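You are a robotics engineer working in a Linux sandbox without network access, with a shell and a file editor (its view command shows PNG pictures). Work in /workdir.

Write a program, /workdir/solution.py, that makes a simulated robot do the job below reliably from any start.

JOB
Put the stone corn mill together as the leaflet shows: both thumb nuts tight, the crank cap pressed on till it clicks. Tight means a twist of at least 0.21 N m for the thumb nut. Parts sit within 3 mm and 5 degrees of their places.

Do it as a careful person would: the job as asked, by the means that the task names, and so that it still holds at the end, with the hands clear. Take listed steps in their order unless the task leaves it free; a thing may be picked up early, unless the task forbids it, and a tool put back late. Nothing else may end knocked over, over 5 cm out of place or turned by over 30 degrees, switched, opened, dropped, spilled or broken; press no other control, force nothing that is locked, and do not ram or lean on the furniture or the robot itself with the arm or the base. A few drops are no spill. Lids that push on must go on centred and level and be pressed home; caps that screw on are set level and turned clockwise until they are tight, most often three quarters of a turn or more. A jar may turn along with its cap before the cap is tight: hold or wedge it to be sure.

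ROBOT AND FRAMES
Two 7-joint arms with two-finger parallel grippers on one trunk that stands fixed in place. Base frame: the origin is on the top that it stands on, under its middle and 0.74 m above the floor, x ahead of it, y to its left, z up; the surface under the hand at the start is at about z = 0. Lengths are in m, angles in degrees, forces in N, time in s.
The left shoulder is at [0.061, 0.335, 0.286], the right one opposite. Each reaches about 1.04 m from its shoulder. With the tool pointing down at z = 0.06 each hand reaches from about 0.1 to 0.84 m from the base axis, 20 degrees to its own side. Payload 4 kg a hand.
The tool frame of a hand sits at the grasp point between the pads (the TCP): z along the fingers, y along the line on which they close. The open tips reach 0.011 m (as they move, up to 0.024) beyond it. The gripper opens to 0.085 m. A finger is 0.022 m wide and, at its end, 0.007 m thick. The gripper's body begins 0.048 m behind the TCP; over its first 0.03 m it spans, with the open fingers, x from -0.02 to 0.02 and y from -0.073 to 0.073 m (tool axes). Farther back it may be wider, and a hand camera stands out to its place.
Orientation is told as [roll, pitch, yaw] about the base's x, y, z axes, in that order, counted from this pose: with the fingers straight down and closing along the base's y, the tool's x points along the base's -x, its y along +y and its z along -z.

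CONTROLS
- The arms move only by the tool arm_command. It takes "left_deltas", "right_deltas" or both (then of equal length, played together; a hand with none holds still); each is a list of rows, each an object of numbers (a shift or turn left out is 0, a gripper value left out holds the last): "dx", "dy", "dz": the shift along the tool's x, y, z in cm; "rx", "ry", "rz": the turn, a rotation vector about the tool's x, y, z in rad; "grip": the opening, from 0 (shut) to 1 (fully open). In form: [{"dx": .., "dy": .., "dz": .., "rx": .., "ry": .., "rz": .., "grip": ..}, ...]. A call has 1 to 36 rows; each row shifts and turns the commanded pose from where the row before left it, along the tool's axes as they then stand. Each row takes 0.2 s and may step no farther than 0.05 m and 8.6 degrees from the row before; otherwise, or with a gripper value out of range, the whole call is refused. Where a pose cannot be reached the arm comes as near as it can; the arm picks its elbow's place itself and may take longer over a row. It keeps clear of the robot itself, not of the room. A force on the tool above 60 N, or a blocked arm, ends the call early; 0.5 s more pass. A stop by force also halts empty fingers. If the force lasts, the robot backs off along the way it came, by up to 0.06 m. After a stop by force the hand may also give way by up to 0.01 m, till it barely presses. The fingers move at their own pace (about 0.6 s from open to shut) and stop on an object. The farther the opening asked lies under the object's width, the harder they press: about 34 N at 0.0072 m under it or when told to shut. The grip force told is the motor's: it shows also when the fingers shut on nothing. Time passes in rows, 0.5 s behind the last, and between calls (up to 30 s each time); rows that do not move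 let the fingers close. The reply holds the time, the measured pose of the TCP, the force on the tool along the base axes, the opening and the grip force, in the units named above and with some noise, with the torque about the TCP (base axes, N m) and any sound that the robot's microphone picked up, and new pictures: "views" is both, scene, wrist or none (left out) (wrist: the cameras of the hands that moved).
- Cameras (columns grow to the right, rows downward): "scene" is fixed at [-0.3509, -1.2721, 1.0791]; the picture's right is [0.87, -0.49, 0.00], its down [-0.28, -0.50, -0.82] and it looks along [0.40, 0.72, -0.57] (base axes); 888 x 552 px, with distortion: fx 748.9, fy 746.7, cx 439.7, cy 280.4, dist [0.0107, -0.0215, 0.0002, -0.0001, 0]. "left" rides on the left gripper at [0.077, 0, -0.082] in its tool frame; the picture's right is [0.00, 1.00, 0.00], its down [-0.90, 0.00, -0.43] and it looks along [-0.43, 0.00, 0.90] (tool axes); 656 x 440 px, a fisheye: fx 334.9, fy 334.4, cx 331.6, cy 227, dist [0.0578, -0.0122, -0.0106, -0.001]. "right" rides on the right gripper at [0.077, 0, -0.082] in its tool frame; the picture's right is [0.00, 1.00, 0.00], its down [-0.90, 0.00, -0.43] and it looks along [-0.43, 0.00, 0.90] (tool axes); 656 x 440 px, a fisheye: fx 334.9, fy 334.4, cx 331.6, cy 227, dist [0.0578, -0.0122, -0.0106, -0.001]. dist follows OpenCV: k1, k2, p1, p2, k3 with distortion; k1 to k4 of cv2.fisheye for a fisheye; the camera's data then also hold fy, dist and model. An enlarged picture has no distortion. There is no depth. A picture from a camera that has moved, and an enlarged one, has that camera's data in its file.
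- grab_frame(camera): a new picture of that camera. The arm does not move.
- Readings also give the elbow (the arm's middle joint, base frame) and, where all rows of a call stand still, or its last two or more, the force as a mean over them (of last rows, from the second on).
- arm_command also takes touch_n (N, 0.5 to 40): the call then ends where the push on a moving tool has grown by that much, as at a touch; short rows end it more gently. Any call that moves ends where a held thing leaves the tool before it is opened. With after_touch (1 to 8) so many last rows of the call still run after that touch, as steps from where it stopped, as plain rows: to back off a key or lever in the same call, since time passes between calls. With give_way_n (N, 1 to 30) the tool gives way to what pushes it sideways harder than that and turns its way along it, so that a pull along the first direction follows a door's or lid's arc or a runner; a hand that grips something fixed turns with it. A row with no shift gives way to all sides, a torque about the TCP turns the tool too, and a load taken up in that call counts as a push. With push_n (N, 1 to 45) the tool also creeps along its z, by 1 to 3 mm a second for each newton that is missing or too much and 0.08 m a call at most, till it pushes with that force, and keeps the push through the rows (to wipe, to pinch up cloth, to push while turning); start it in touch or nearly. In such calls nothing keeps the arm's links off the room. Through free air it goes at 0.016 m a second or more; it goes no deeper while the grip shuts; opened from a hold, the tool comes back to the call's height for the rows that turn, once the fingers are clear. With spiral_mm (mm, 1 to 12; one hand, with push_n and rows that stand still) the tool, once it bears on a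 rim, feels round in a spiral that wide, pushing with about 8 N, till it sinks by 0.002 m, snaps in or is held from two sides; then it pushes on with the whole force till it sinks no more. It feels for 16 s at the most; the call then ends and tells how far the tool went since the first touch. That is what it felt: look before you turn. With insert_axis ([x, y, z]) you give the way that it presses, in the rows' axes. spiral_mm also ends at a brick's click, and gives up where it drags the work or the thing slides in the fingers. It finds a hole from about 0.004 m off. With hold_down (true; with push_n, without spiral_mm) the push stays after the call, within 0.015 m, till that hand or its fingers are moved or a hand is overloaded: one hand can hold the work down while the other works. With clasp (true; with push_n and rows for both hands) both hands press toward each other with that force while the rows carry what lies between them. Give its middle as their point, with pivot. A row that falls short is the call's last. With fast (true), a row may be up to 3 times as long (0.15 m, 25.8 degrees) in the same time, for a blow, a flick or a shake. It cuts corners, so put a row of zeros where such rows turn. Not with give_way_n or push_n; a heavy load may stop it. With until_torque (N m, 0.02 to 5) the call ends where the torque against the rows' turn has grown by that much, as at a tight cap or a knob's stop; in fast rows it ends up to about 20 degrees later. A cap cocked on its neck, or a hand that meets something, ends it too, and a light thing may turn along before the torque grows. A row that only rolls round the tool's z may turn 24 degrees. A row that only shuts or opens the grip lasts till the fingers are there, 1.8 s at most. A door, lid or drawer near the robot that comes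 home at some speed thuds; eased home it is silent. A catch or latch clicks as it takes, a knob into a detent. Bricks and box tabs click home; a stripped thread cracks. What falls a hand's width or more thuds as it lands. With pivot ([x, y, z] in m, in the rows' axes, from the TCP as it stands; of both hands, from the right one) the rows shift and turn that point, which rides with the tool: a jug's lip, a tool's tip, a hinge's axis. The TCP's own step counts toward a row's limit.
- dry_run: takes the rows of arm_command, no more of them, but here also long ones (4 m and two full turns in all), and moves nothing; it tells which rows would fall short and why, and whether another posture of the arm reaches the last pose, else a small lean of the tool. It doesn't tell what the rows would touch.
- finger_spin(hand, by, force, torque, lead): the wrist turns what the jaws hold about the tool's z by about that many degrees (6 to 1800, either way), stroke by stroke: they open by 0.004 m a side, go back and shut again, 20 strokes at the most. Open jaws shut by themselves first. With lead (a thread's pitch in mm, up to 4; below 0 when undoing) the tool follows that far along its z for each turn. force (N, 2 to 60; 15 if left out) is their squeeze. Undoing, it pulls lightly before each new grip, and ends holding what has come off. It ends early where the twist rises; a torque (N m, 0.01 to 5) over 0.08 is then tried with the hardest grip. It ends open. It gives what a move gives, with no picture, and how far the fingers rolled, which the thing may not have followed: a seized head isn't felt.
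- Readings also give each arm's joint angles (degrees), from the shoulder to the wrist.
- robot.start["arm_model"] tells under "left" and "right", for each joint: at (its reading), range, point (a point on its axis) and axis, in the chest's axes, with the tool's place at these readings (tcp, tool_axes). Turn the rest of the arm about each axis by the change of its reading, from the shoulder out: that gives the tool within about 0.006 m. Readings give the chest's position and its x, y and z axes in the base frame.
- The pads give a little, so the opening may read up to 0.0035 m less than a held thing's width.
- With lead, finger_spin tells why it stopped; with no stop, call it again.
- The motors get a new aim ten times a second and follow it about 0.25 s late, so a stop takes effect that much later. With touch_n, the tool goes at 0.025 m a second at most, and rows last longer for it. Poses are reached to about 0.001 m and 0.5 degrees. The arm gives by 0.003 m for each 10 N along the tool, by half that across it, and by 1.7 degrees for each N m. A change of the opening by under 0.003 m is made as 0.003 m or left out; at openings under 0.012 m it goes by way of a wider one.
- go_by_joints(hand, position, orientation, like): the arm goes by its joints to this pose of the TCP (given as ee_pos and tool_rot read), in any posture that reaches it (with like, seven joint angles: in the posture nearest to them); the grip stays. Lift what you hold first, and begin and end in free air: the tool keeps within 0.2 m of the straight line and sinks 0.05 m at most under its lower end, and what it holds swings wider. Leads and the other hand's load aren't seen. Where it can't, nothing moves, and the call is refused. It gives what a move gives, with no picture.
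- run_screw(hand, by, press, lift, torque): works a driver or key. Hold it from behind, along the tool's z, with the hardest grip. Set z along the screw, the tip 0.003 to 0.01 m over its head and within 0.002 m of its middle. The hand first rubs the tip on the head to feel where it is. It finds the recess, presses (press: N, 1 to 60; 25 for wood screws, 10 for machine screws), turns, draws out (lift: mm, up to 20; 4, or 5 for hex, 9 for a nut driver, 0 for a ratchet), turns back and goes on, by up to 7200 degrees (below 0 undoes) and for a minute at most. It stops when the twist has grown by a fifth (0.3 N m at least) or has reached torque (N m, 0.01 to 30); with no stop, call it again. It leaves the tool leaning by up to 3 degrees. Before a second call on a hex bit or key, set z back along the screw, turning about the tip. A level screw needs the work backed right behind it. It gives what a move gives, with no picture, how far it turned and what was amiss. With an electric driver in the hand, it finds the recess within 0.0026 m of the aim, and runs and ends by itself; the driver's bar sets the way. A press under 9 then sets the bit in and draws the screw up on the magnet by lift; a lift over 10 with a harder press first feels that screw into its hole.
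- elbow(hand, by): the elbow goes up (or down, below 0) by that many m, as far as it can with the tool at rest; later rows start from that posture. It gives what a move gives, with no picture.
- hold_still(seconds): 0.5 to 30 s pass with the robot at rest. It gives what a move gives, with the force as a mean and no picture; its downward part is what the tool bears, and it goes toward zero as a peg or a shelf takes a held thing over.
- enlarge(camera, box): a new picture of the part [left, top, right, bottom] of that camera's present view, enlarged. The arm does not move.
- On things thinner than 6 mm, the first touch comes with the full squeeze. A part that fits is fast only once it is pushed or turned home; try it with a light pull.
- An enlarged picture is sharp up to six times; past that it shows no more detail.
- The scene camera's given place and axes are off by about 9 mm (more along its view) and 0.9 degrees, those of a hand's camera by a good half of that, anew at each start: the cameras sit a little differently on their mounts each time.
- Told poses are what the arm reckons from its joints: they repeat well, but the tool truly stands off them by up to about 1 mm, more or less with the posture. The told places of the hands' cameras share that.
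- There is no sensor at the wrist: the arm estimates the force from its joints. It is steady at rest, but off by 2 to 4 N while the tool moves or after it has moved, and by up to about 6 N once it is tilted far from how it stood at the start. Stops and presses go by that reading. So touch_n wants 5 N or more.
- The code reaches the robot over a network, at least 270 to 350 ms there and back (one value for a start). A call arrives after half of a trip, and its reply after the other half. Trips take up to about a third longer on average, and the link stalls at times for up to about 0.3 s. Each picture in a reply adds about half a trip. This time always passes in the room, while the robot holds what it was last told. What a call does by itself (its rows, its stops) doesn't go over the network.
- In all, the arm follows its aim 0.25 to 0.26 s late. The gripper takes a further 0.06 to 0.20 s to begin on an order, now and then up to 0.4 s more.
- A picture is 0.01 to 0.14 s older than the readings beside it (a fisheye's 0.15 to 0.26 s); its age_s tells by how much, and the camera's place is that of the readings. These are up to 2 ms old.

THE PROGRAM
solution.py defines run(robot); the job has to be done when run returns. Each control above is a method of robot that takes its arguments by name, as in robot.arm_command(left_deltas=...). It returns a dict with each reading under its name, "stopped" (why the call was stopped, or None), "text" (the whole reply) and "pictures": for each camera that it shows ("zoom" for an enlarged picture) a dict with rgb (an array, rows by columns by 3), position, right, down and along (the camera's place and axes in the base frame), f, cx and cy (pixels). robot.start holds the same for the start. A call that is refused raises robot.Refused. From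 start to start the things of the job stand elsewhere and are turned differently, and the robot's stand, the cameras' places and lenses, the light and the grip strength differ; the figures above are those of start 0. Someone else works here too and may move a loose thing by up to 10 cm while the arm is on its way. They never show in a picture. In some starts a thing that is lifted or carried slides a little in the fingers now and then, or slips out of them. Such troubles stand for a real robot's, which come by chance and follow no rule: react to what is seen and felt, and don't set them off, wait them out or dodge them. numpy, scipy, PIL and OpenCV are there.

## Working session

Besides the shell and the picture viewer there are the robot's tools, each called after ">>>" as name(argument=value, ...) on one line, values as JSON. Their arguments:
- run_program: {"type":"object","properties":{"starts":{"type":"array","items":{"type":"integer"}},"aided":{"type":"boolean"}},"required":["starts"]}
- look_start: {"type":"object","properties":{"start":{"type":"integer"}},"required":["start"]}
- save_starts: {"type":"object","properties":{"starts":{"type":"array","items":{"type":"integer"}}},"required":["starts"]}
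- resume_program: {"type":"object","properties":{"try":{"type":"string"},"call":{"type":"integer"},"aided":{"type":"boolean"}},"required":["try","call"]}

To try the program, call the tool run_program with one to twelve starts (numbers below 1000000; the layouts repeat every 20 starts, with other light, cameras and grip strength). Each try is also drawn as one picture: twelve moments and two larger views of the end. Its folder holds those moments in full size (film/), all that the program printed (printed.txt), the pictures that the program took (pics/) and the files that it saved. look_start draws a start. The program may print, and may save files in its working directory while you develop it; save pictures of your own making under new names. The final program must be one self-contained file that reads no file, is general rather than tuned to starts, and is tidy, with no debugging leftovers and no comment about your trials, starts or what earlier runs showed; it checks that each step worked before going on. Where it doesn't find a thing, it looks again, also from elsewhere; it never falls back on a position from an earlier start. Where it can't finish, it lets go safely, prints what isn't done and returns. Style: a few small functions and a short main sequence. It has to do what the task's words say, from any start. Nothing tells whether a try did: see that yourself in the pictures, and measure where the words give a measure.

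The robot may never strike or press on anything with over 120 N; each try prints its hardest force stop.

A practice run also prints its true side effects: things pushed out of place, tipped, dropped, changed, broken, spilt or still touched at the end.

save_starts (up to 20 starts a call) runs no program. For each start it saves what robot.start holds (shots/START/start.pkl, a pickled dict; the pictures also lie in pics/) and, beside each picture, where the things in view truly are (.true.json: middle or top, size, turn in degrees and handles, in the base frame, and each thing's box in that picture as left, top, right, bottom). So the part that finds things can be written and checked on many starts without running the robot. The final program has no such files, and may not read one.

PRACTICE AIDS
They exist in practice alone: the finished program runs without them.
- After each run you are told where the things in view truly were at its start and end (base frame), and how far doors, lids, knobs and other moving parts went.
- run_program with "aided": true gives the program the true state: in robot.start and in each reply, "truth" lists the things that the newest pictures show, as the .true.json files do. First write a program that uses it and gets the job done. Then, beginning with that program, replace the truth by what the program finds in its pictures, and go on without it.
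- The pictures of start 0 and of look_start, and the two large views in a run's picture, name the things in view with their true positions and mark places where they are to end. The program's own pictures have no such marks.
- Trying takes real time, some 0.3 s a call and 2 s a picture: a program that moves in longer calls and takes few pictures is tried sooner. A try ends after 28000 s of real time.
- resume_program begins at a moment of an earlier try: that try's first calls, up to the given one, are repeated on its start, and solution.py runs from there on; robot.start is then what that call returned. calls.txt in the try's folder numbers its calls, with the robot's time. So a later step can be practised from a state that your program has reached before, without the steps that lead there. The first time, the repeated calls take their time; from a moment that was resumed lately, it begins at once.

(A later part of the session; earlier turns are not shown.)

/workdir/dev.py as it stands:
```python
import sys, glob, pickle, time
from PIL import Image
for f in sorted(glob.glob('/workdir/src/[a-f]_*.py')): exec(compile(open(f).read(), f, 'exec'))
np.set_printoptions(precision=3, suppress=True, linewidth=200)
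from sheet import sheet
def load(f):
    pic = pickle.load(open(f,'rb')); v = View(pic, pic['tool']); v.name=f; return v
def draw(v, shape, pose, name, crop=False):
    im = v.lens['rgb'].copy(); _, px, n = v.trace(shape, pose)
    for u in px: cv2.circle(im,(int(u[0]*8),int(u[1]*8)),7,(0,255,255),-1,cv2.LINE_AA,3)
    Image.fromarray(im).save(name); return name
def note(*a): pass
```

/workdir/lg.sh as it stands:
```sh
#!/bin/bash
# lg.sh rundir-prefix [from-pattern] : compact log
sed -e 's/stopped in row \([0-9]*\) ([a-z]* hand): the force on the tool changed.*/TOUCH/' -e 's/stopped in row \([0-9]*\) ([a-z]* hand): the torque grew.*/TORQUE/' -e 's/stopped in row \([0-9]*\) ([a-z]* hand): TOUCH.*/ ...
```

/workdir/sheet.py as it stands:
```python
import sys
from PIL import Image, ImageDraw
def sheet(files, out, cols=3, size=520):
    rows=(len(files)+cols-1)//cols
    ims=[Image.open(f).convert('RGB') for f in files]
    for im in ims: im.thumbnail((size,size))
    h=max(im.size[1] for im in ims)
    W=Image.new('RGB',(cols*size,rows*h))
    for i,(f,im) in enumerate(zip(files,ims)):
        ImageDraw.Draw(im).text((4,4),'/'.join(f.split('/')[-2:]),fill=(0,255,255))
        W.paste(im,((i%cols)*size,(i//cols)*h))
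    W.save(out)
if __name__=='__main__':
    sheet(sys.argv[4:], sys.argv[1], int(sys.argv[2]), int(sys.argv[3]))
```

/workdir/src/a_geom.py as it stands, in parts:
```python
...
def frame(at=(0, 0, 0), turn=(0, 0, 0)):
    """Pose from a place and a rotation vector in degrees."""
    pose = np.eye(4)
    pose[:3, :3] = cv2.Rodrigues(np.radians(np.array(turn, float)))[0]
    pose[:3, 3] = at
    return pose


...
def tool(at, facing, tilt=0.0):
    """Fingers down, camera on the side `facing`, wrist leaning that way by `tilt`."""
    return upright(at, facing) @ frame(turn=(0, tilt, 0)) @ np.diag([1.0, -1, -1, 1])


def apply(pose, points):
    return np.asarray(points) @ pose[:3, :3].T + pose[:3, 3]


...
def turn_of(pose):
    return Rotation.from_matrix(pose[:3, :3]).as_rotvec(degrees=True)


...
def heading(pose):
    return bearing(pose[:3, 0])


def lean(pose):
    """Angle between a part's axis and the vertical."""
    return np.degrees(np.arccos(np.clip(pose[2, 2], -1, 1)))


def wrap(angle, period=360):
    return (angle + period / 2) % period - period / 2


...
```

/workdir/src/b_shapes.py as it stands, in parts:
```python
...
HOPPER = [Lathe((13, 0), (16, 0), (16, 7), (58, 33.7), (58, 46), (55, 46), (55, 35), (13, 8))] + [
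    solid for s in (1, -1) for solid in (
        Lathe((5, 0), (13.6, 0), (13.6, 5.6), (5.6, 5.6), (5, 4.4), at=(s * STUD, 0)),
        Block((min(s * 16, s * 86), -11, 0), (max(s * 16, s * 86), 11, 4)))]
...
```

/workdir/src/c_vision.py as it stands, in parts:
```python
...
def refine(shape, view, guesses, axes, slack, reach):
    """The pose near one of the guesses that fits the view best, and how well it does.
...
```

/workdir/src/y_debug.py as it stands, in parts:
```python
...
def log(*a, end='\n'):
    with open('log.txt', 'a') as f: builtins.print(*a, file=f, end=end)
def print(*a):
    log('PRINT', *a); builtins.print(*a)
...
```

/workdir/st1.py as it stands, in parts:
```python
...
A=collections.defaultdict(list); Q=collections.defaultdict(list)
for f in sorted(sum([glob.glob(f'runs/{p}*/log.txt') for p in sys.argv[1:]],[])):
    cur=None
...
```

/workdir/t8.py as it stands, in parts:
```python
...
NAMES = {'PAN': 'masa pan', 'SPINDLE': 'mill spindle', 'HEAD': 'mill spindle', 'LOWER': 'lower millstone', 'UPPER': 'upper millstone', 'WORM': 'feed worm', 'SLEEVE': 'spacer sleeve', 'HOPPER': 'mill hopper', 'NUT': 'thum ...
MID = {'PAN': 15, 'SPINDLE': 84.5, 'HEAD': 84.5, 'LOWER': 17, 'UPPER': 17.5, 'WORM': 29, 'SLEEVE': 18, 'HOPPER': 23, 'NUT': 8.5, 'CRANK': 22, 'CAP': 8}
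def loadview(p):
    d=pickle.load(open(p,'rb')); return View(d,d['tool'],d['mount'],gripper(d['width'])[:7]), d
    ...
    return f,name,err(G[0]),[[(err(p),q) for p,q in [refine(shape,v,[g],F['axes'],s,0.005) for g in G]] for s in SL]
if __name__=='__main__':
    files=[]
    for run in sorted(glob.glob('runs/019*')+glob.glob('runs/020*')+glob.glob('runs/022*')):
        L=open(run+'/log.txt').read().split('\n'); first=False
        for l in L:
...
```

```bash
cd /workdir && for r in 022_start106 024_start206 022_start112; do W=200 ./lg.sh $r "===== sleeve" | awk '/===== thumb/{exit} {print}' | grep -v "grip'\|state\|locate\|touch_n': 10" | cut -c1-175; echo; done | head -130
```

```text
    ===== sleeve
#162 t428 r  p[313.7,-255.0,106.1] d[-0.3,-0.2,0.4] F[2,0,1] w31.6 ey-0.26  
#164 t430 r  p[313.5,-255.6,106.2] d[0.5,-0.1,0.1] F[2,0,1] w31.6 ey-0.26  
#167 t436 r  p[312.8,-255.7,74.2] d[-0.1,-0.2,0.2] F[2,0,-2] w19.2 ey-0.25  
#168 t442 r  p[373.3,57.8,215.4] d[0.4,-0.2,-0.8] F[1,-1,0] w19.2 ey-0.12  
    (o169) [true-seen [0.7,1.6,2.1] tilt 0 yaw -13 seen 30]    in hand 0.64 [-1.62,-0.08,1.66] [-0.02,1.0,-0.04]
#170 t444 r  p[373.4,60.5,214.6] d[-0.7,0.6,-0.7] F[1,0,0] w19.2 ey-0.12  
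#171 t448 r {'touch_n': 7} p[373.7,60.1,184.0] d[-0.2,0.0,75.2] F[0,0,1] w18.8 ey-0.11 TOUCH
    above 54.54
    (o172) [true-seen [1.9,2.2,1.8] tilt 2 yaw -11 seen 30]    in hand 0.71 [-0.51,-0.01,0.47] [-0.12,-1.07,0.21]
#173 t450 r  p[374.0,60.3,196.5] d[0.3,0.2,0.7] F[-1,0,-1] w18.8 ey-0.11  
    (o174) [true-seen [1.6,2.0,1.4] tilt 2 yaw -11 seen 29]    in hand 0.69 [-0.05,-0.03,0.09] [-0.1,0.05,0.18]
#175 t452 r  p[374.5,60.6,197.2] d[0.1,0.5,0.6] F[-1,0,-2] w18.8 ey-0.11  
#176 t454 r {'touch_n': 7} p[373.6,60.0,184.5] d[-0.8,-0.3,85.0] F[-1,-1,2] w18.8 ey-0.11 TOUCH
    above 54.57
    (o177) [true-seen [1.9,2.2,2.5] tilt 2 yaw -11 seen 30]    in hand 0.73 [-0.02,-0.04,0.03] [-0.02,-0.03,0.06]
#178 t463 r {'push_n': 10,'spiral_mm': 4} p[372.5,57.7,128.2] d[-1.1,-2.3,-56.3] F[1,1,0] w18.8 ey-0.11 stopped in row 1 (right hand): it sank and bears again,or is held from 
    TEXT ['the right tool went since the first touch: [-0.0015,-0.0027,-0.0563]','stopped in row 1 (right hand): it sank and bears again,or is held from two sides; the command
#179 t464 r {'touch_n': 7} p[372.6,58.0,128.2] d[0.1,0.3,28.1] F[1,1,0] w18.8 ey-0.11 TOUCH
    above -1.9
#181 t467 r  p[372.9,57.9,216.5] d[0.3,-0.1,0.4] F[1,0,-1] w31.6 ey-0.13  
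    (o182) [true-seen [0.3,0.1,-0.1] tilt 0 yaw -9 seen 30]    seated 0.71 [-0.3,-0.44,0.06] [-0.22,0.51,-0.0]
    ===== sleeve
#184 t476 r  p[282.2,-304.5,107.0] d[-0.4,0.3,0.5] F[1,2,0] w31.6 ey-0.27  
#186 t478 r  p[281.8,-306.9,106.9] d[0.1,-0.4,-0.1] F[1,1,0] w31.6 ey-0.28  
#189 t484 r  p[281.7,-306.7,74.5] d[0.1,-0.2,-0.2] F[0,0,-3] w19.6 ey-0.27  
#190 t488 r  p[376.1,-140.1,216.3] d[0.8,-1.0,-0.4] F[-1,0,0] w19.6 ey-0.25  
    (o191) [true-seen [0.9,-1.7,1.4] tilt 0 yaw 78 seen -60]    in hand 0.67 [-1.76,0.06,1.75] [0.11,1.1,-0.32]
#192 t490 r  p[377.4,-141.5,216.1] d[0.2,-0.6,-0.1] F[-1,1,-1] w19.6 ey-0.25  
#193 t494 r {'touch_n': 7} p[376.9,-141.1,185.0] d[-0.4,0.0,76.4] F[0,1,0] w19.6 ey-0.25 TOUCH
    above 55.44
    (o194) [true-seen [1.5,-1.3,1.6] tilt 1 yaw 78 seen -60]    in hand 0.7 [-0.16,-0.16,0.14] [-0.03,0.11,0.16]
#195 t496 r  p[377.6,-141.2,196.1] d[0.7,-0.1,0.5] F[-1,-1,-1] w19.6 ey-0.25  
    (o196) [true-seen [1.8,-2.2,1.6] tilt 1 yaw 78 seen -60]    in hand 0.73 [-0.01,-0.04,0.01] [-0.05,-0.0,0.19]
#197 t498 r  p[377.6,-141.3,195.9] d[0.4,-0.1,-0.2] F[-1,-1,-1] w19.6 ey-0.25  
#198 t500 r {'touch_n': 7} p[376.9,-141.1,185.3] d[-0.4,0.2,85.5] F[-2,0,-2] w19.6 ey-0.25 TOUCH
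    above 55.67
    (o199) [true-seen [1.4,-1.5,1.3] tilt 1 yaw 77 seen -61]    in hand 0.73 [-0.0,0.01,0.0] [-0.01,-0.02,0.03]
#200 t507 r {'push_n': 10,'spiral_mm': 4} p[375.3,-139.7,128.6] d[-1.6,1.4,-56.7] F[0,0,-1] w19.6 ey-0.24 stopped in row 1 (right hand): it sank and bears again,or is held fro
    TEXT ['the right tool went since the first touch: [-0.002,0.0014,-0.0564]','stopped in row 1 (right hand): it sank and bears again,or is held from two sides; the commanded
#201 t509 r {'touch_n': 7} p[375.5,-139.6,128.6] d[0.2,0.1,28.8] F[0,0,-1] w19.6 ey-0.24 TOUCH
    above -1.2
#203 t512 r  p[375.1,-139.8,216.9] d[-0.3,-0.3,0.4] F[-1,1,-2] w32.4 ey-0.25  
    (o204) [true-seen [0.5,-0.2,0.1] tilt 0 yaw 77 seen -60]    seated 0.66 [-0.34,0.05,-0.11] [-0.01,0.29,0.0]
    ===== hopper
#206 t521 r  p[405.2,-298.9,112.3] d[-0.3,1.1,-0.0] F[0,0,0] w16.4 ey-0.32  
#208 t523 r  p[405.4,-302.3,112.4] d[0.1,-0.6,0.1] F[0,1,0] w16.4 ey-0.32  
#211 t529 r  p[405.3,-301.4,92.9] d[0.1,-0.1,0.1] F[-1,-1,-3] w4.0 ey-0.32  
#212 t534 r  p[314.1,-39.5,289.6] d[-1.4,-0.3,-0.3] F[0,-1,-2] w4.0 ey-0.26  
    (o213) [true-seen [-1.3,3.2,-5.2] tilt 3 yaw -86 seen 90]    in hand 0.38 [-1.84,-0.12,0.26] [0.26,-2.19,0.25]
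#214 t536 r  p[314.7,-37.9,289.3] d[-0.8,0.2,-0.1] F[0,-1,-2] w4.0 ey-0.26  
#215 t543 r {'touch_n': 7} p[315.1,-38.2,206.3] d[-0.1,-0.2,23.7] F[-1,0,0] w4.0 ey-0.25 TOUCH
    above 23.51
    (o216) [true-seen [0.4,0.1,0.8] tilt 2 yaw -87 seen 90]    in hand 0.54 [1.94,-0.37,2.73] [-0.34,0.72,-0.56]
#217 t548 r  p[316.0,-37.7,269.3] d[0.9,0.5,-0.8] F[0,0,-4] w4.0 ey-0.26  
    (o218) [true-seen [-0.5,0.1,0.7] tilt 2 yaw -87 seen 92]    in hand 0.65 [-1.44,-0.05,0.92] [1.35,-0.9,-1.33]
#219 t550 r  p[316.3,-38.0,267.9] d[0.7,0.8,-0.3] F[0,0,-3] w4.0 ey-0.26  
#220 t556 r {'touch_n': 7} p[315.6,-36.4,196.8] d[-0.2,2.1,33.9] F[2,4,-2] w4.0 ey-0.24 TOUCH
    above 10.22
    (o221) [true-seen [1.4,1.1,3.4] tilt 6 yaw -88 seen 90]    in hand 0.44 [-2.27,-0.21,-0.92] [0.43,-0.78,0.29]
#222 t561 r {'push_n': 10,'spiral_mm': 4} p[307.4,-35.9,180.4] d[-8.2,0.5,-16.4] F[0,1,2] w4.8 ey-0.23 stopped in row 1 (right hand): it sank and bears again,or is held from t
    TEXT ['the right tool went since the first touch: [-0.0072,0.0006,-0.0146]','stopped in row 1 (right hand): it sank and bears again,or is held from two sides; the commande
#223 t563 r {'touch_n': 7} p[306.4,-35.9,180.1] d[-1.0,0.0,26.5] F[1,1,2] w4.8 ey-0.23 TOUCH
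    above -3.06
#225 t567 r  p[308.1,-36.2,285.8] d[1.5,-0.4,-1.3] F[-1,0,-2] w16.0 ey-0.26  
    (o226) [true-seen [0.2,0.6,0.2] tilt 0 yaw -90 seen 90]    seated 0.81 [-0.07,-0.8,-0.2] [0.09,-0.13,0.5]

    ===== sleeve
#132 t338 r  p[282.6,-304.0,106.3] d[0.5,-0.4,-0.2] F[2,1,2] w32.5 ey-0.27  
#134 t340 r  p[282.9,-305.6,106.8] d[1.3,-0.1,0.5] F[2,1,2] w32.5 ey-0.27  
#137 t346 r  p[282.3,-305.7,74.0] d[0.5,-0.2,-0.2] F[0,1,0] w18.7 ey-0.26  
#138 t352 r  p[375.1,51.8,215.8] d[-0.6,-0.7,-0.2] F[0,1,1] w18.7 ey-0.17  
    (o139) [true-seen [-0.1,0.3,-0.3] tilt 0 yaw 65 seen -75]    in hand 0.56 [-0.56,0.09,-0.32] [0.11,-1.52,-0.24]
#140 t354 r  p[375.7,52.9,216.0] d[-0.1,0.3,0.1] F[0,0,1] w18.7 ey-0.17  
#141 t361 r {'touch_n': 7} p[375.4,52.8,128.1] d[-0.3,0.1,18.6] F[1,-1,3] w18.7 ey-0.15 TOUCH
    above 0.41
#143 t364 r  p[374.2,53.5,216.0] d[-0.7,0.1,0.1] F[2,2,-1] w31.5 ey-0.17  
    (o144) [true-seen [-0.1,-0.3,0.7] tilt 0 yaw 65 seen -75]    seated 0.69 [-0.21,0.29,-0.68] [-0.12,0.28,0.0]
    ===== sleeve
#146 t373 r  p[314.5,-255.2,105.7] d[0.3,0.2,-0.0] F[1,0,2] w31.5 ey-0.26  
#148 t374 r  p[313.4,-256.6,105.7] d[0.1,-0.3,0.0] F[2,0,1] w31.5 ey-0.26  
#151 t380 r  p[313.6,-256.1,73.6] d[0.0,0.3,-0.3] F[1,2,0] w19.5 ey-0.25  
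#152 t384 r  p[373.8,-134.3,216.4] d[-0.6,0.3,0.3] F[1,0,1] w19.5 ey-0.24  
    (o153) [true-seen [0.0,0.0,-0.3] tilt 0 yaw -4 seen 15]    in hand 0.71 [-0.26,0.13,0.02] [0.11,-1.28,-0.13]
#154 t386 r  p[373.6,-134.5,216.6] d[-0.6,0.0,0.1] F[1,0,1] w19.5 ey-0.24  
#155 t391 r {'touch_n': 7} p[374.7,-134.1,169.0] d[0.7,0.4,59.1] F[1,0,0] w19.5 ey-0.23 TOUCH
    above 40.84
    (o156) [true-seen [-0.2,0.7,0.1] tilt 1 yaw -3 seen 15]    in hand 0.72 [-0.17,0.01,-0.03] [-0.15,-1.56,0.2]
#157 t394 r  p[375.5,-133.7,194.0] d[0.8,0.4,-0.1] F[1,1,0] w19.5 ey-0.23  
    (o158) [true-seen [0.1,0.3,0.2] tilt 1 yaw -3 seen 15]    in hand 0.7 [-0.07,-0.0,0.09] [-0.02,0.01,0.02]
#159 t396 r  p[374.4,-134.5,193.5] d[0.4,0.2,-0.6] F[1,1,1] w19.5 ey-0.24  
#160 t401 r {'touch_n': 7} p[374.0,-134.6,128.3] d[-0.1,0.0,29.7] F[1,1,3] w19.2 ey-0.22 TOUCH
    above 0.04
#162 t404 r  p[374.2,-134.2,216.2] d[0.2,0.5,-0.1] F[2,1,2] w32.0 ey-0.24  
    (o163) [true-seen [-0.1,0.3,1.0] tilt 0 yaw 17 seen 15]    seated 0.7 [0.29,0.61,-1.03] [-0.0,-0.05,0.0]
    ===== hopper
#165 t410 r  p[405.0,-301.4,112.8] d[-0.5,0.6,0.5] F[1,1,1] w16.0 ey-0.32  
#167 t413 r  p[405.5,-302.3,112.5] d[-0.1,-0.3,-0.3] F[1,2,1] w16.0 ey-0.32  
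#170 t418 r  p[405.0,-301.9,92.8] d[-0.4,-0.1,-0.2] F[3,1,-4] w4.0 ey-0.32  
#171 t424 r  p[315.9,-39.9,291.5] d[0.4,-0.3,1.3] F[1,1,-1] w4.0 ey-0.26  
    (o172) [true-seen [-1.8,-1.4,-6.8] tilt 5 yaw -87 seen 91]    in hand 0.42 [0.96,-0.32,1.7] [0.8,-0.39,-0.78]
#173 t426 r  p[316.4,-41.4,291.9] d[0.9,-0.7,1.2] F[1,2,-1] w4.0 ey-0.26  
#174 t432 r {'touch_n': 7} p[316.1,-40.5,209.0] d[-0.3,0.9,24.3] F[1,0,-1] w4.0 ey-0.24 TOUCH
    above 24.19
    (o175) [true-seen [-0.1,-0.5,-0.6] tilt 0 yaw -88 seen 90]    in hand 0.64 [-1.51,-0.35,1.0] [0.55,-0.11,-0.1]
#176 t437 r  p[317.4,-40.7,271.7] d[1.3,-0.2,0.3] F[1,0,-4] w4.0 ey-0.25  
    (o177) [true-seen [0.6,-0.3,-0.5] tilt 2 yaw -88 seen 91]    in hand 0.68 [-1.24,-0.17,0.85] [1.94,0.37,-1.22]
#178 t439 r  p[317.0,-38.2,269.2] d[1.8,-0.4,-0.1] F[1,-1,-3] w4.0 ey-0.25  
#179 t445 r {'touch_n': 7} p[314.7,-36.5,201.9] d[-2.3,1.7,39.0] F[1,4,-2] w4.0 ey-0.24 TOUCH
    above 15.05
    (o180) [true-seen [0.7,0.2,1.2] tilt 3 yaw -89 seen 89]    in hand 0.48 [-0.23,-0.1,-0.54] [-0.16,-2.65,0.27]
#181 t451 r {'push_n': 10,'spiral_mm': 4} p[305.5,-35.7,178.4] d[-9.2,0.8,-23.5] F[2,-2,2] w4.0 ey-0.22 stopped in row 1 (right hand): it sank and bears again,or is held from 
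    TEXT ['the right tool went since the first touch: [-0.0082,0.0006,-0.0216]','stopped in row 1 (right hand): it sank and bears again,or is held from two sides; the commande
#182 t453 r {'touch_n': 7} p[305.8,-36.0,179.0] d[0.3,-0.3,27.9] F[2,-2,1] w4.0 ey-0.22 TOUCH
    above -1.69
#184 t456 r  p[304.5,-35.8,285.5] d[-0.5,-0.7,0.4] F[1,0,1] w16.0 ey-0.26  
    (o185) [true-seen [-0.4,-0.1,0.1] tilt 0 yaw -90 seen 90]    seated 0.82 [-0.64,0.12,-0.1] [0.07,-0.19,0.24]

    ===== sleeve
#155 t418 l  p[400.3,299.9,340.6] d[0.3,-0.1,0.6] F[-2,0,0] w34.8 ey0.37  
#157 t424 r  p[272.8,-388.8,106.7] d[0.2,0.4,0.2] F[2,-1,0] w31.6 ey-0.32  
#159 t426 r  p[272.2,-389.7,106.8] d[-0.1,0.1,0.1] F[2,0,0] w31.6 ey-0.32  
#162 t432 r  p[272.6,-389.7,74.0] d[0.4,0.2,-0.1] F[1,0,0] w20.0 ey-0.32  
#163 t440 r  p[317.2,58.6,215.1] d[-0.5,0.5,-0.7] F[2,0,0] w20.0 ey-0.13  
    (o164) [true-seen [-1.4,0.8,1.8] tilt 0 yaw 11 seen 165]    in hand 0.66 [-1.92,0.19,1.99] [0.1,1.08,-0.07]
#165 t442 r  p[314.8,59.9,214.5] d[-0.3,0.6,-0.5] F[2,-1,0] w20.0 ey-0.13  
#166 t445 r {'touch_n': 7} p[315.6,59.5,183.9] d[0.6,-0.0,75.8] F[1,-2,0] w20.0 ey-0.11 TOUCH
    above 55.1
    (o167) [true-seen [-2.4,1.3,1.1] tilt 1 yaw 10 seen 165]    in hand 0.65 [-0.22,0.01,0.26] [0.02,0.2,-0.08]
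#168 t447 r  p[315.2,59.9,194.7] d[-0.4,0.4,-0.3] F[1,-2,0] w20.0 ey-0.12  
```

```bash
cd /workdir && python3 sheet.py v/a.png 3 480 runs/024_start206/o{172,175,177}.jpg runs/022_start106/o213.jpg runs/024_start204/o434.jpg runs/024_start206/o345.jpg
```

```text
(no output)
```

View /workdir/v/a.png

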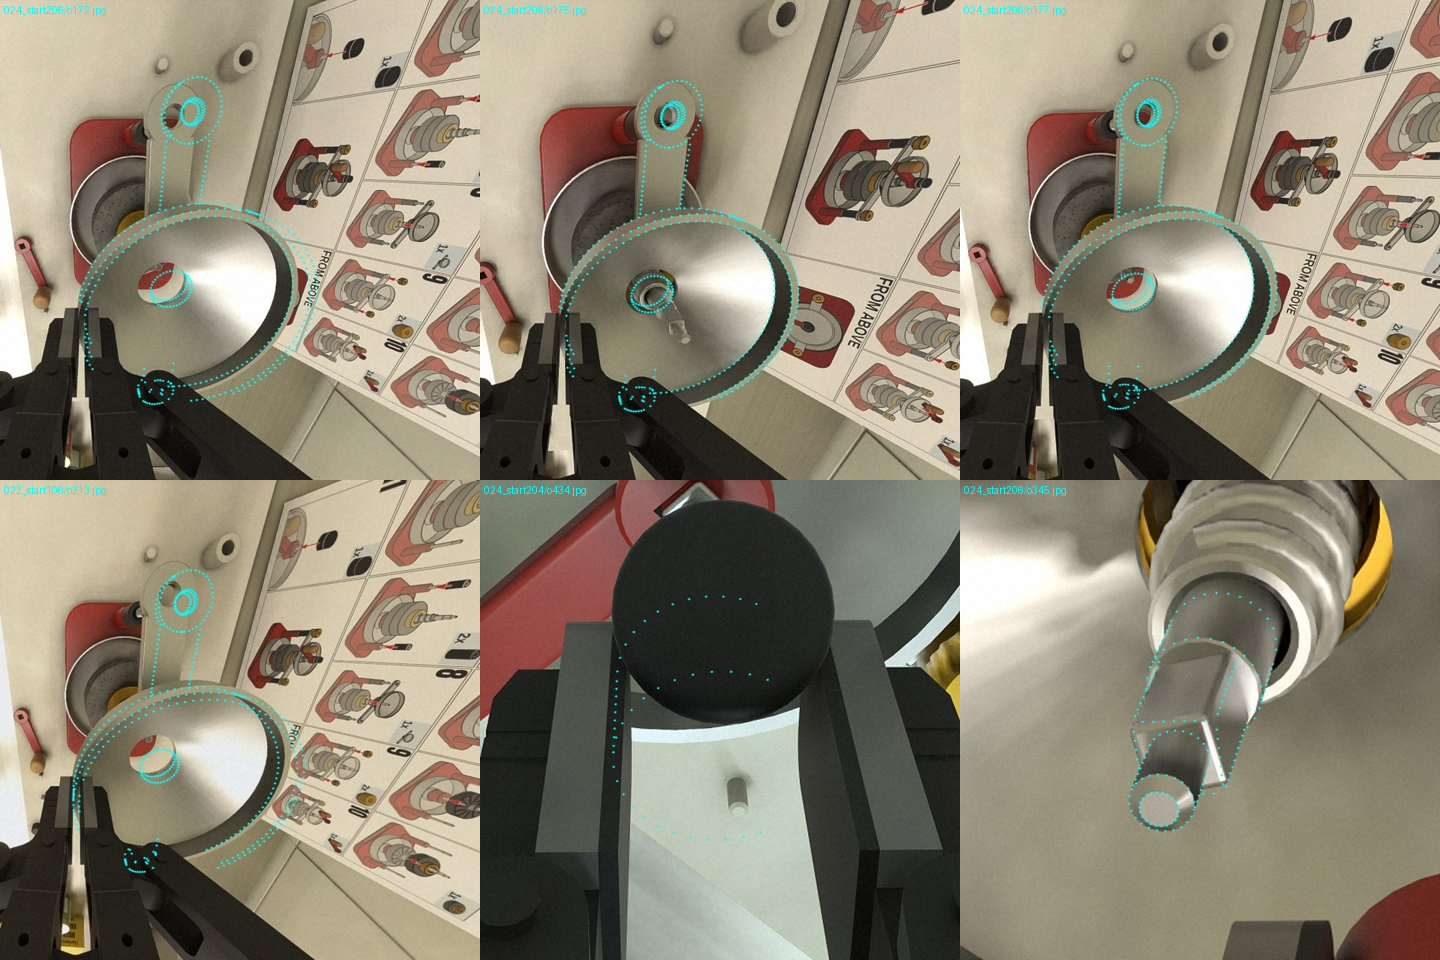

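```bash
cd /workdir && cat > t11.py <<'E'
from t8 import *
import re
def files_for(shape, tag, prefixes=('019','020','022','024')):
    out=[]
    for run in sorted(sum([glob.glob(f'runs/{p}*') for p in prefixes],[])):
        for l in open(run+'/log.txt'):
            if tag in l and '(o' in l:
                f=run+'/f'+l.split('(o')[1][:3]+'.pkl'
                if pickle.load(open(f,'rb'))['shape'][:1]==[shape]: out.append(f)
    return out
def errs(p,d,name):
    ts=[t for t in d['truth'] if t['name']==NAMES[name]]
    if not ts: return None
    mid = apply(p, (0.041 * (name == 'CRANK'), 0, MID[name] / 1000)); t=min(ts,key=lambda t:norm(t['centre']-mid))
    return np.r_[(t['centre']-mid)*1000, wrap(t['yaw']-heading(p),90), t['tilt']-lean(p)]
V={'cur':([0.001,0.0005,0.0015,1,4,3],(0,)),'x4':([0.001,0.0005,0.0015,4,4,3],(0,)),'x4m':([0.001,0.0005,0.0015,4,4,3],(0,4)),'x3m':([0.001,0.0005,0.0015,3,4,3],(0,3,6)),'x4m2':([0.002,0.001,0.002,4,4,3],(0,4))}
def job3(f):
    F=pickle.load(open(f,'rb')); v,d=loadview(f.replace('/f','/v')); name=F['shape'][0]; shape=globals()[name]
    G=F['guesses'][0]; A=F['axes']; side=np.sign((inv(A)@G)[1,3]); out={}
    for k,(sl,dr) in V.items():
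        gs=[A@frame((0,0,s),(side*a,0,0))@inv(A)@G for a in dr for s in (0,0.005)]
        p,q=refine(shape,v,gs,A,sl,0.005); out[k]=(errs(p,d,name),q,turn_of(inv(A)@p@inv(G)@A)*(side,1,1))
    return f,out
if __name__=='__main__':
    R=Pool(2).map(job3,files_for('HOPPER','in hand'))
    for k in V:
        E=np.array([r[1][k][0] for r in R]); q=np.array([r[1][k][1] for r in R])
        print(k,len(E),'rms',np.sqrt((E**2).mean(0)).round(2).tolist(),'max',abs(E).max(0).round(1).tolist(),'q',np.percentile(q,[0,10,50]).round(2).tolist())
    for f,o in R:
        if o['cur'][1]<0.62: print(f[5:],*[(k,o[k][0].round(1).tolist(),round(o[k][1],2),o[k][2].round(1).tolist()) for k in ('cur','x4m')])
E
time python3 t11.py
```

```text
cur 49 rms [0.73, 0.55, 1.87, 1.06, 1.14] max [1.8, 1.4, 7.8, 3.0, 4.2] q [0.42, 0.49, 0.68]
x4 49 rms [0.66, 0.75, 1.7, 1.19, 1.01] max [1.7, 3.2, 7.9, 3.9, 3.8] q [0.42, 0.51, 0.68]
x4m 49 rms [0.58, 0.54, 1.81, 1.11, 0.8] max [1.4, 1.4, 9.2, 3.4, 3.9] q [0.47, 0.6, 0.72]
x3m 49 rms [0.56, 0.52, 1.47, 1.01, 0.81] max [1.3, 1.4, 9.1, 3.0, 4.0] q [0.47, 0.62, 0.72]
x4m2 49 rms [0.68, 0.59, 1.04, 1.0, 0.92] max [1.8, 1.4, 5.6, 3.6, 3.8] q [0.48, 0.57, 0.72]
019_start36/f176.pkl ('cur', [0.6, 0.2, -1.2, -0.6, 0.6], 0.55, [0.0, -0.3, -0.4]) ('x4m', [0.9, 0.2, 0.2, 0.0, -0.2], 0.67, [1.1, 0.0, 0.2])
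019_start38/f169.pkl ('cur', [-1.8, -0.6, -5.5, -0.3, 2.8], 0.43, [0.4, -1.2, -1.2]) ('x4m', [-0.3, 0.7, 1.7, 0.3, -0.2], 0.74, [4.2, -0.2, -0.6])
020_start103/f168.pkl ('cur', [-1.0, 0.4, -0.9, -0.3, 1.2], 0.6, [0.4, -0.4, -0.4]) ('x4m', [-0.6, 0.4, 0.2, 0.4, 0.4], 0.74, [1.5, -0.0, 0.2])
022_start103/f169.pkl ('cur', [-0.7, -0.8, 1.6, -1.7, 2.2], 0.48, [-0.4, 2.8, -0.9]) ('x4m', [-0.7, -0.8, 1.7, -1.6, 2.2], 0.47, [-0.6, 2.8, -0.8])
022_start103/f171.pkl ('cur', [-1.3, -1.1, 1.6, 0.6, 1.6], 0.58, [0.3, 0.8, 0.4]) ('x4m', [-1.3, -1.1, 1.5, 0.6, 1.6], 0.57, [0.5, 0.8, 0.4])
022_start106/f213.pkl ('cur', [-0.6, 0.4, 2.0, 3.0, 1.0], 0.61, [2.0, -0.1, -0.4]) ('x4m', [-0.1, 0.3, 1.3, 3.0, 0.2], 0.62, [2.8, -0.2, -0.5])
022_start106/f216.pkl ('cur', [0.5, 0.2, -0.0, 1.5, 0.7], 0.44, [0.4, 1.1, -1.7]) ('x4m', [1.4, 1.0, 7.4, 2.4, -1.6], 0.54, [3.6, 1.4, -0.7])
022_start106/f221.pkl ('cur', [0.8, 0.2, 7.8, 2.7, 3.8], 0.49, [-0.1, -2.2, 0.8]) ('x4m', [0.9, -0.0, 9.2, 2.4, 3.9], 0.54, [1.1, -1.9, 0.7])
022_start117/f170.pkl ('cur', [-1.2, -0.2, -1.3, -0.9, 0.9], 0.59, [0.1, -0.2, -0.6]) ('x4m', [-0.8, -0.2, -0.3, -0.4, -0.0], 0.71, [1.2, 0.1, -0.1])
024_start204/f177.pkl ('cur', [-1.1, 0.1, 0.3, -2.0, -0.3], 0.62, [0.2, 0.2, 0.3]) ('x4m', [-1.0, 0.1, 0.3, -2.0, -0.3], 0.62, [0.2, 0.2, 0.3])
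024_start206/f172.pkl ('cur', [-1.8, -1.4, -6.8, 2.4, 4.2], 0.42, [0.8, -0.4, -0.8]) ('x4m', [-0.3, 0.3, 0.5, 3.4, 0.2], 0.61, [4.8, -0.3, 0.2])
024_start206/f180.pkl ('cur', [0.7, 0.2, 1.2, 1.7, 0.7], 0.48, [-0.2, -2.7, 0.3]) ('x4m', [0.8, 0.3, 1.2, 1.7, 0.9], 0.47, [-0.0, -2.5, 0.3])
real	1m55.465s
user	3m15.085s
sys	0m5.302s
```

```bash
cd /workdir && cat > t12.py <<'E'
from t11 import *
out=[]
for i,f in enumerate(['024_start206/f172','022_start106/f213','022_start106/f221','024_start204/f177']):
    f='runs/'+f+'.pkl'; F=pickle.load(open(f,'rb')); v,d=loadview(f.replace('/f','/v'))
    G=F['guesses'][0]; A=F['axes']; side=np.sign((inv(A)@G)[1,3])
    gs=[A@frame((0,0,s),(side*a,0,0))@inv(A)@G for a in (0,3,6) for s in (0,0.005)]
    p,q=refine(HOPPER,v,gs,A,[0.001,0.0005,0.0015,3,4,3],0.005)
    print(f,q,errs(p,d,'HOPPER'),[t for t in d['truth'] if 'hopper' in t['name']][0], heading(p), lean(p))
    out.append(draw(v,HOPPER,inv(v.tool@v.mount)@p,f'v/h{i}.png'))
sheet(out,'v/a.png',2,700)
E
python3 t12.py
```

```text
runs/024_start206/f172.pkl 0.6153837801334285 [-0.2  0.2  0.3  2.7  0.1] {'name': 'mill hopper', 'centre': [0.37, -0.04, 0.244], 'size': [0.22, 0.116, 0.046], 'yaw': -87.0, 'tilt': 5, 'foot_top_z': [0.216, 0.273]} 90.34263952972114 4.876046301370906
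runs/022_start106/f213.pkl 0.6229978123666621 [-0.2  0.3  1.4  3.   0.2] {'name': 'mill hopper', 'centre': [0.369, -0.039, 0.246], 'size': [0.22, 0.116, 0.046], 'yaw': -86.0, 'tilt': 3, 'foot_top_z': [0.219, 0.272]} 90.99181160882135 2.7622191003750314
runs/022_start106/f221.pkl 0.5229518311892172 [0.9 0.  9.1 2.6 4. ] {'name': 'mill hopper', 'centre': [0.373, -0.039, 0.159], 'size': [0.22, 0.116, 0.046], 'yaw': -88.0, 'tilt': 6, 'foot_top_z': [0.124, 0.195]} 89.44496234741321 1.9503797555256992
runs/024_start204/f177.pkl 0.7012026472160586 [-1.1  0.2  0.4 -0.9 -0.3] {'name': 'mill hopper', 'centre': [0.373, -0.039, 0.23], 'size': [0.22, 0.116, 0.046], 'yaw': -92.0, 'tilt': 3, 'foot_top_z': [0.201, 0.259]} 88.93562048467574 3.300028103507188
```

View /workdir/v/a.png

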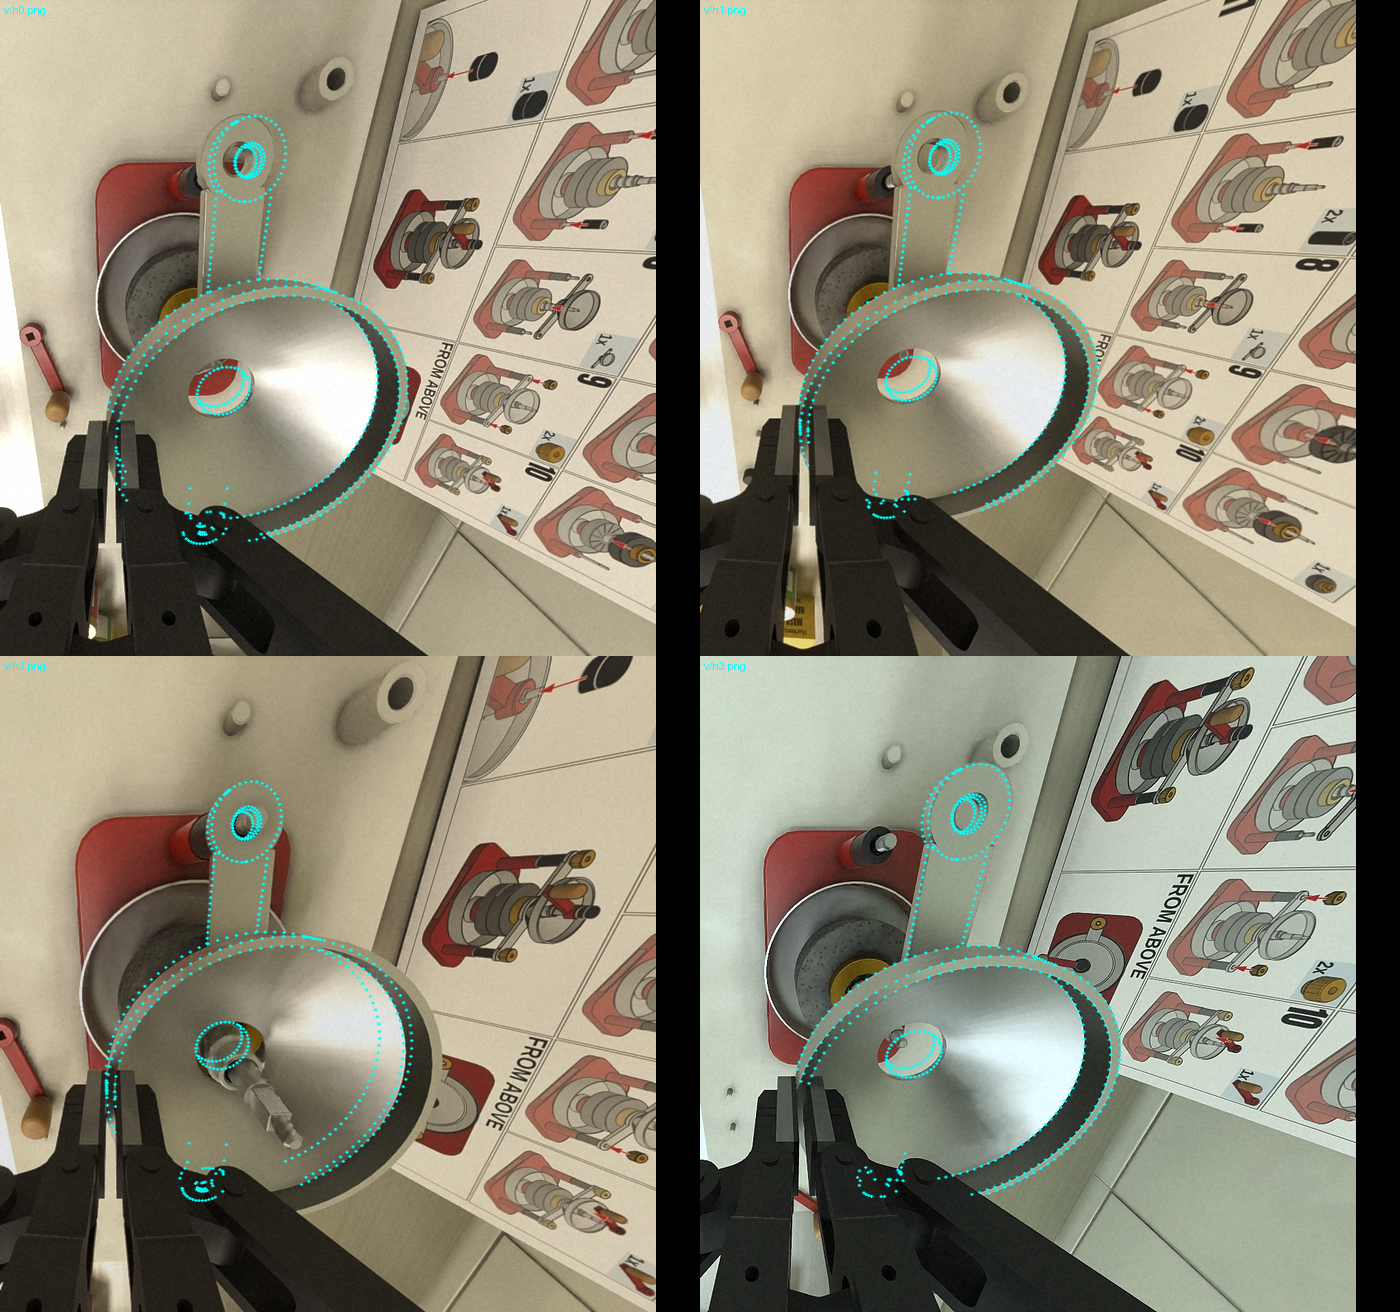

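```bash
cd /workdir && for f in runs/0{19,20,22,24}*/log.txt; do awk -v f=$f '/===== /{p=$2} p=="hopper" && /locate/{print substr(f,6,12), $0}' $f; done | sed 's/, /,/g' | cut -c1-140 | awk '{d=$7-$9; while(d>45)d-=90; while(d<-45)d+=90; if (d>1||d<-1) print}'; python3 sheet.py v/a.png 3 480 runs/024_start206/o166.jpg runs/022_start106/o207.jpg runs/022_start103/o163.jpg
```

```text
Traceback (most recent call last):
  File "/workdir/sheet.py", line 14, in <module>
    sheet(sys.argv[4:], sys.argv[1], int(sys.argv[2]), int(sys.argv[3]))
    ~~~~~^^^^^^^^^^^^^^^^^^^^^^^^^^^^^^^^^^^^^^^^^^^^^^^^^^^^^^^^^^^^^^^
  File "/workdir/sheet.py", line 5, in sheet
    ims=[Image.open(f).convert('RGB') for f in files]
         ~~~~~~~~~~^^^
FileNotFoundError: [Errno 2] No such file or directory: 'runs/022_start103/o163.jpg'
```

View /workdir/v/a.png

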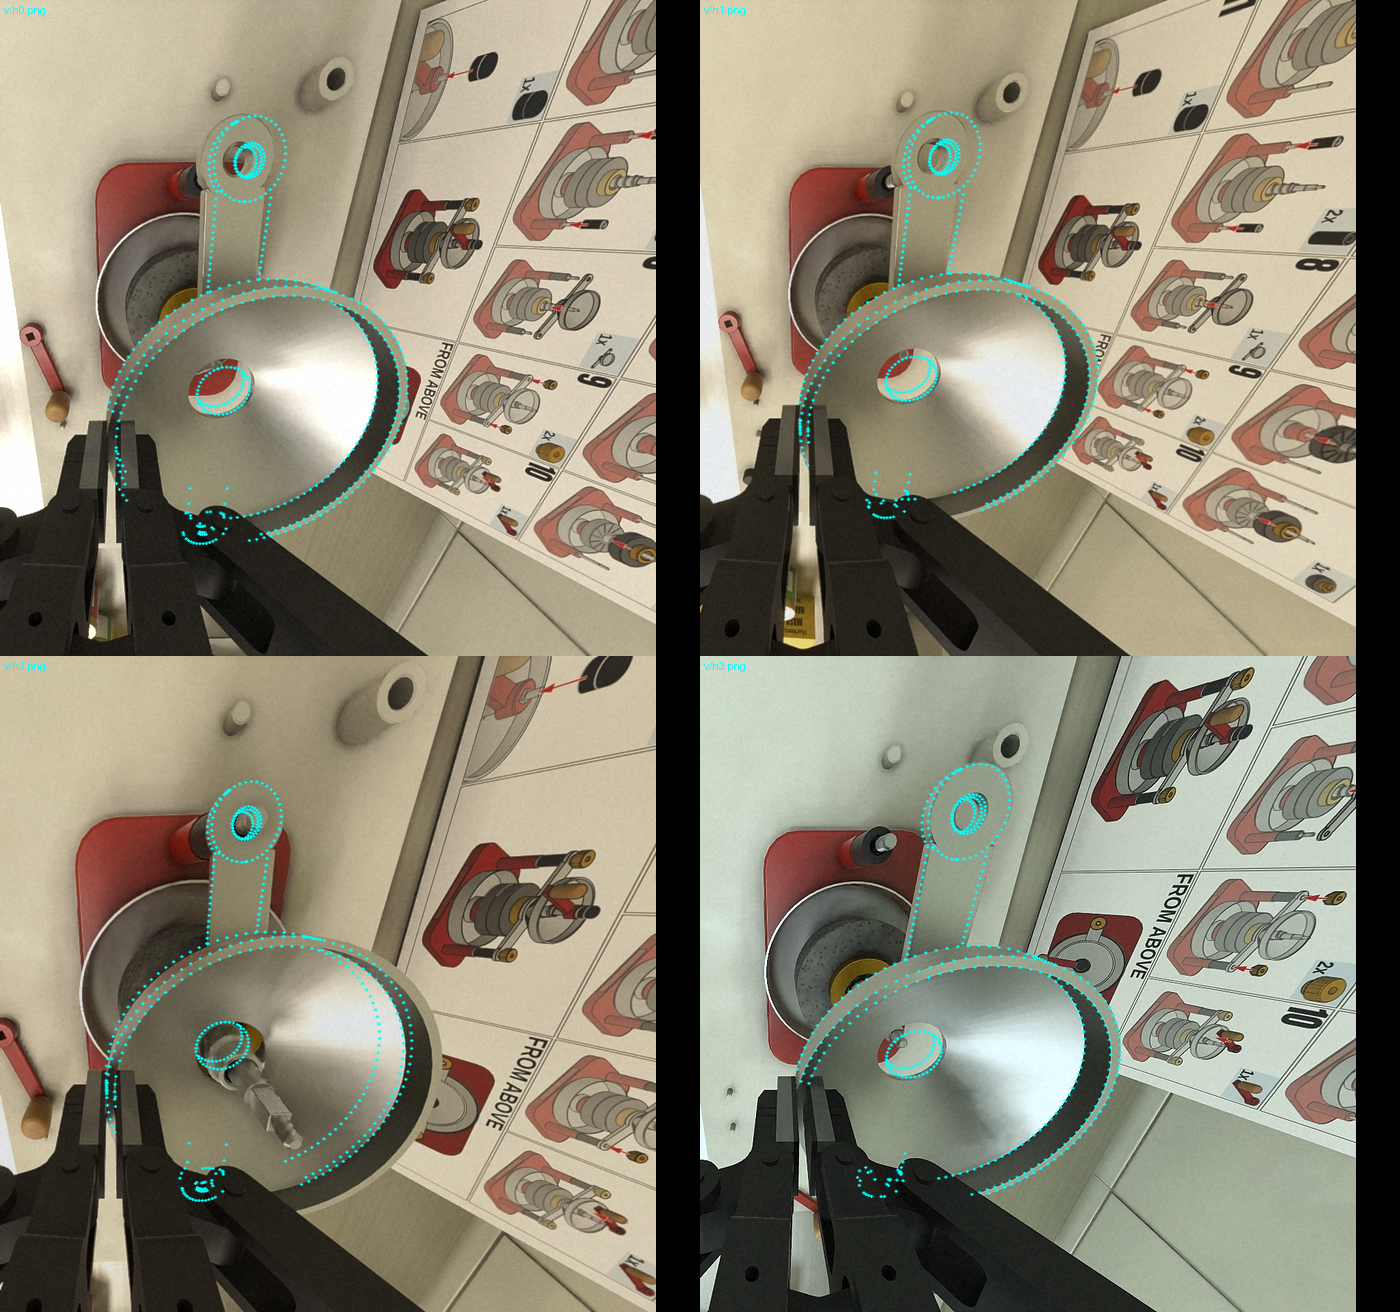

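```bash
cd /workdir && for r in 024_start206 022_start106 022_start103 024_start204 019_start38; do W=130 ./lg.sh $r "===== hopper" | awk '/===== thumb/{exit} /\(o/{print}'; echo; done
```

```text
    (o166) [true-seen [-0.1,0.0,0.0] tilt 0 yaw -90 seen 90]    locate 0.8 [0.13,-0.04] -0.08
    (o172) [true-seen [-1.8,-1.4,-6.8] tilt 5 yaw -87 seen 91]    in hand 0.42 [0.96,-0.32,1.7] [0.8,-0.39,-0.78]
    (o175) [true-seen [-0.1,-0.5,-0.6] tilt 0 yaw -88 seen 90]    in hand 0.64 [-1.51,-0.35,1.0] [0.55,-0.11,-0.1]
    (o177) [true-seen [0.6,-0.3,-0.5] tilt 2 yaw -88 seen 91]    in hand 0.68 [-1.24,-0.17,0.85] [1.94,0.37,-1.22]
    (o180) [true-seen [0.7,0.2,1.2] tilt 3 yaw -89 seen 89]    in hand 0.48 [-0.23,-0.1,-0.54] [-0.16,-2.65,0.27]
    (o185) [true-seen [-0.4,-0.1,0.1] tilt 0 yaw -90 seen 90]    seated 0.82 [-0.64,0.12,-0.1] [0.07,-0.19,0.24]

    (o207) [true-seen [0.2,-0.3,0.0] tilt 0 yaw -90 seen 90]    locate 0.79 [-0.21,-1.67] 0.02
    (o213) [true-seen [-1.3,3.2,-5.2] tilt 3 yaw -86 seen 90]    in hand 0.38 [-1.84,-0.12,0.26] [0.26,-2.19,0.25]
    (o216) [true-seen [0.4,0.1,0.8] tilt 2 yaw -87 seen 90]    in hand 0.54 [1.94,-0.37,2.73] [-0.34,0.72,-0.56]
    (o218) [true-seen [-0.5,0.1,0.7] tilt 2 yaw -87 seen 92]    in hand 0.65 [-1.44,-0.05,0.92] [1.35,-0.9,-1.33]
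    (o221) [true-seen [1.4,1.1,3.4] tilt 6 yaw -88 seen 90]    in hand 0.44 [-2.27,-0.21,-0.92] [0.43,-0.78,0.29]
    (o226) [true-seen [0.2,0.6,0.2] tilt 0 yaw -90 seen 90]    seated 0.81 [-0.07,-0.8,-0.2] [0.09,-0.13,0.5]

    (o160) [true-seen [-0.1,0.0,0.0] tilt 0 yaw -90 seen 90]    locate 0.76 [0.06,-0.05] -0.03
    (o166) [true-seen [-0.4,0.3,0.5] tilt 1 yaw -90 seen 90]    in hand 0.73 [-0.37,-0.31,1.28] [0.76,0.19,-0.35]
    (o169) [true-seen [-0.8,-1.1,1.8] tilt 5 yaw -91 seen 90]    in hand 0.52 [1.59,0.13,0.62] [-0.55,2.42,0.07]
    (o171) [true-seen [-1.4,-1.3,1.6] tilt 5 yaw -90 seen 89]    in hand 0.57 [0.96,-0.17,0.65] [0.25,0.62,0.49]
    (o176) [true-seen [0.3,0.6,0.2] tilt 0 yaw -90 seen 90]    seated 0.82 [0.59,-0.52,-0.18] [-0.04,0.01,0.18]

    (o166) [true-seen [-0.9,0.4,-0.0] tilt 0 yaw -91 seen 90]    locate 0.67 [-1.15,-2.37] -0.02
    (o172) [true-seen [-0.7,-0.6,0.9] tilt 1 yaw -91 seen 90]    in hand 0.62 [-0.12,-0.24,0.85] [0.53,-0.05,0.0]
    (o175) [true-seen [-0.8,0.6,0.7] tilt 3 yaw -91 seen 90]    in hand 0.68 [-0.44,0.02,-0.3] [-0.66,3.29,-0.53]
    (o177) [true-seen [-1.1,0.1,0.3] tilt 3 yaw -92 seen 90]    in hand 0.62 [0.11,-0.06,0.33] [0.19,0.21,0.28]
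    (o180) [true-seen [-0.3,-0.5,0.6] tilt 0 yaw -92 seen 90]    in hand 0.68 [0.15,-0.02,-0.23] [-0.39,0.09,0.14]
    (o185) [true-seen [0.1,-1.0,0.3] tilt 0 yaw -90 seen 90]    seated 0.81 [-0.39,0.83,-0.28] [-0.05,-0.13,0.18]

    (o163) [true-seen [0.6,-0.9,0.0] tilt 0 yaw -179 seen 1]    locate 0.74 [0.44,-0.12] 0.98
    (o169) [true-seen [-1.9,-0.7,-4.9] tilt 4 yaw -89 seen 91]    in hand 0.45 [0.82,-0.22,2.08] [0.07,-0.8,-0.7]
    (o174) [true-seen [0.1,0.7,0.5] tilt 0 yaw -90 seen 90]    seated 0.8 [0.09,-0.73,-0.54] [-0.06,0.13,0.18]
```

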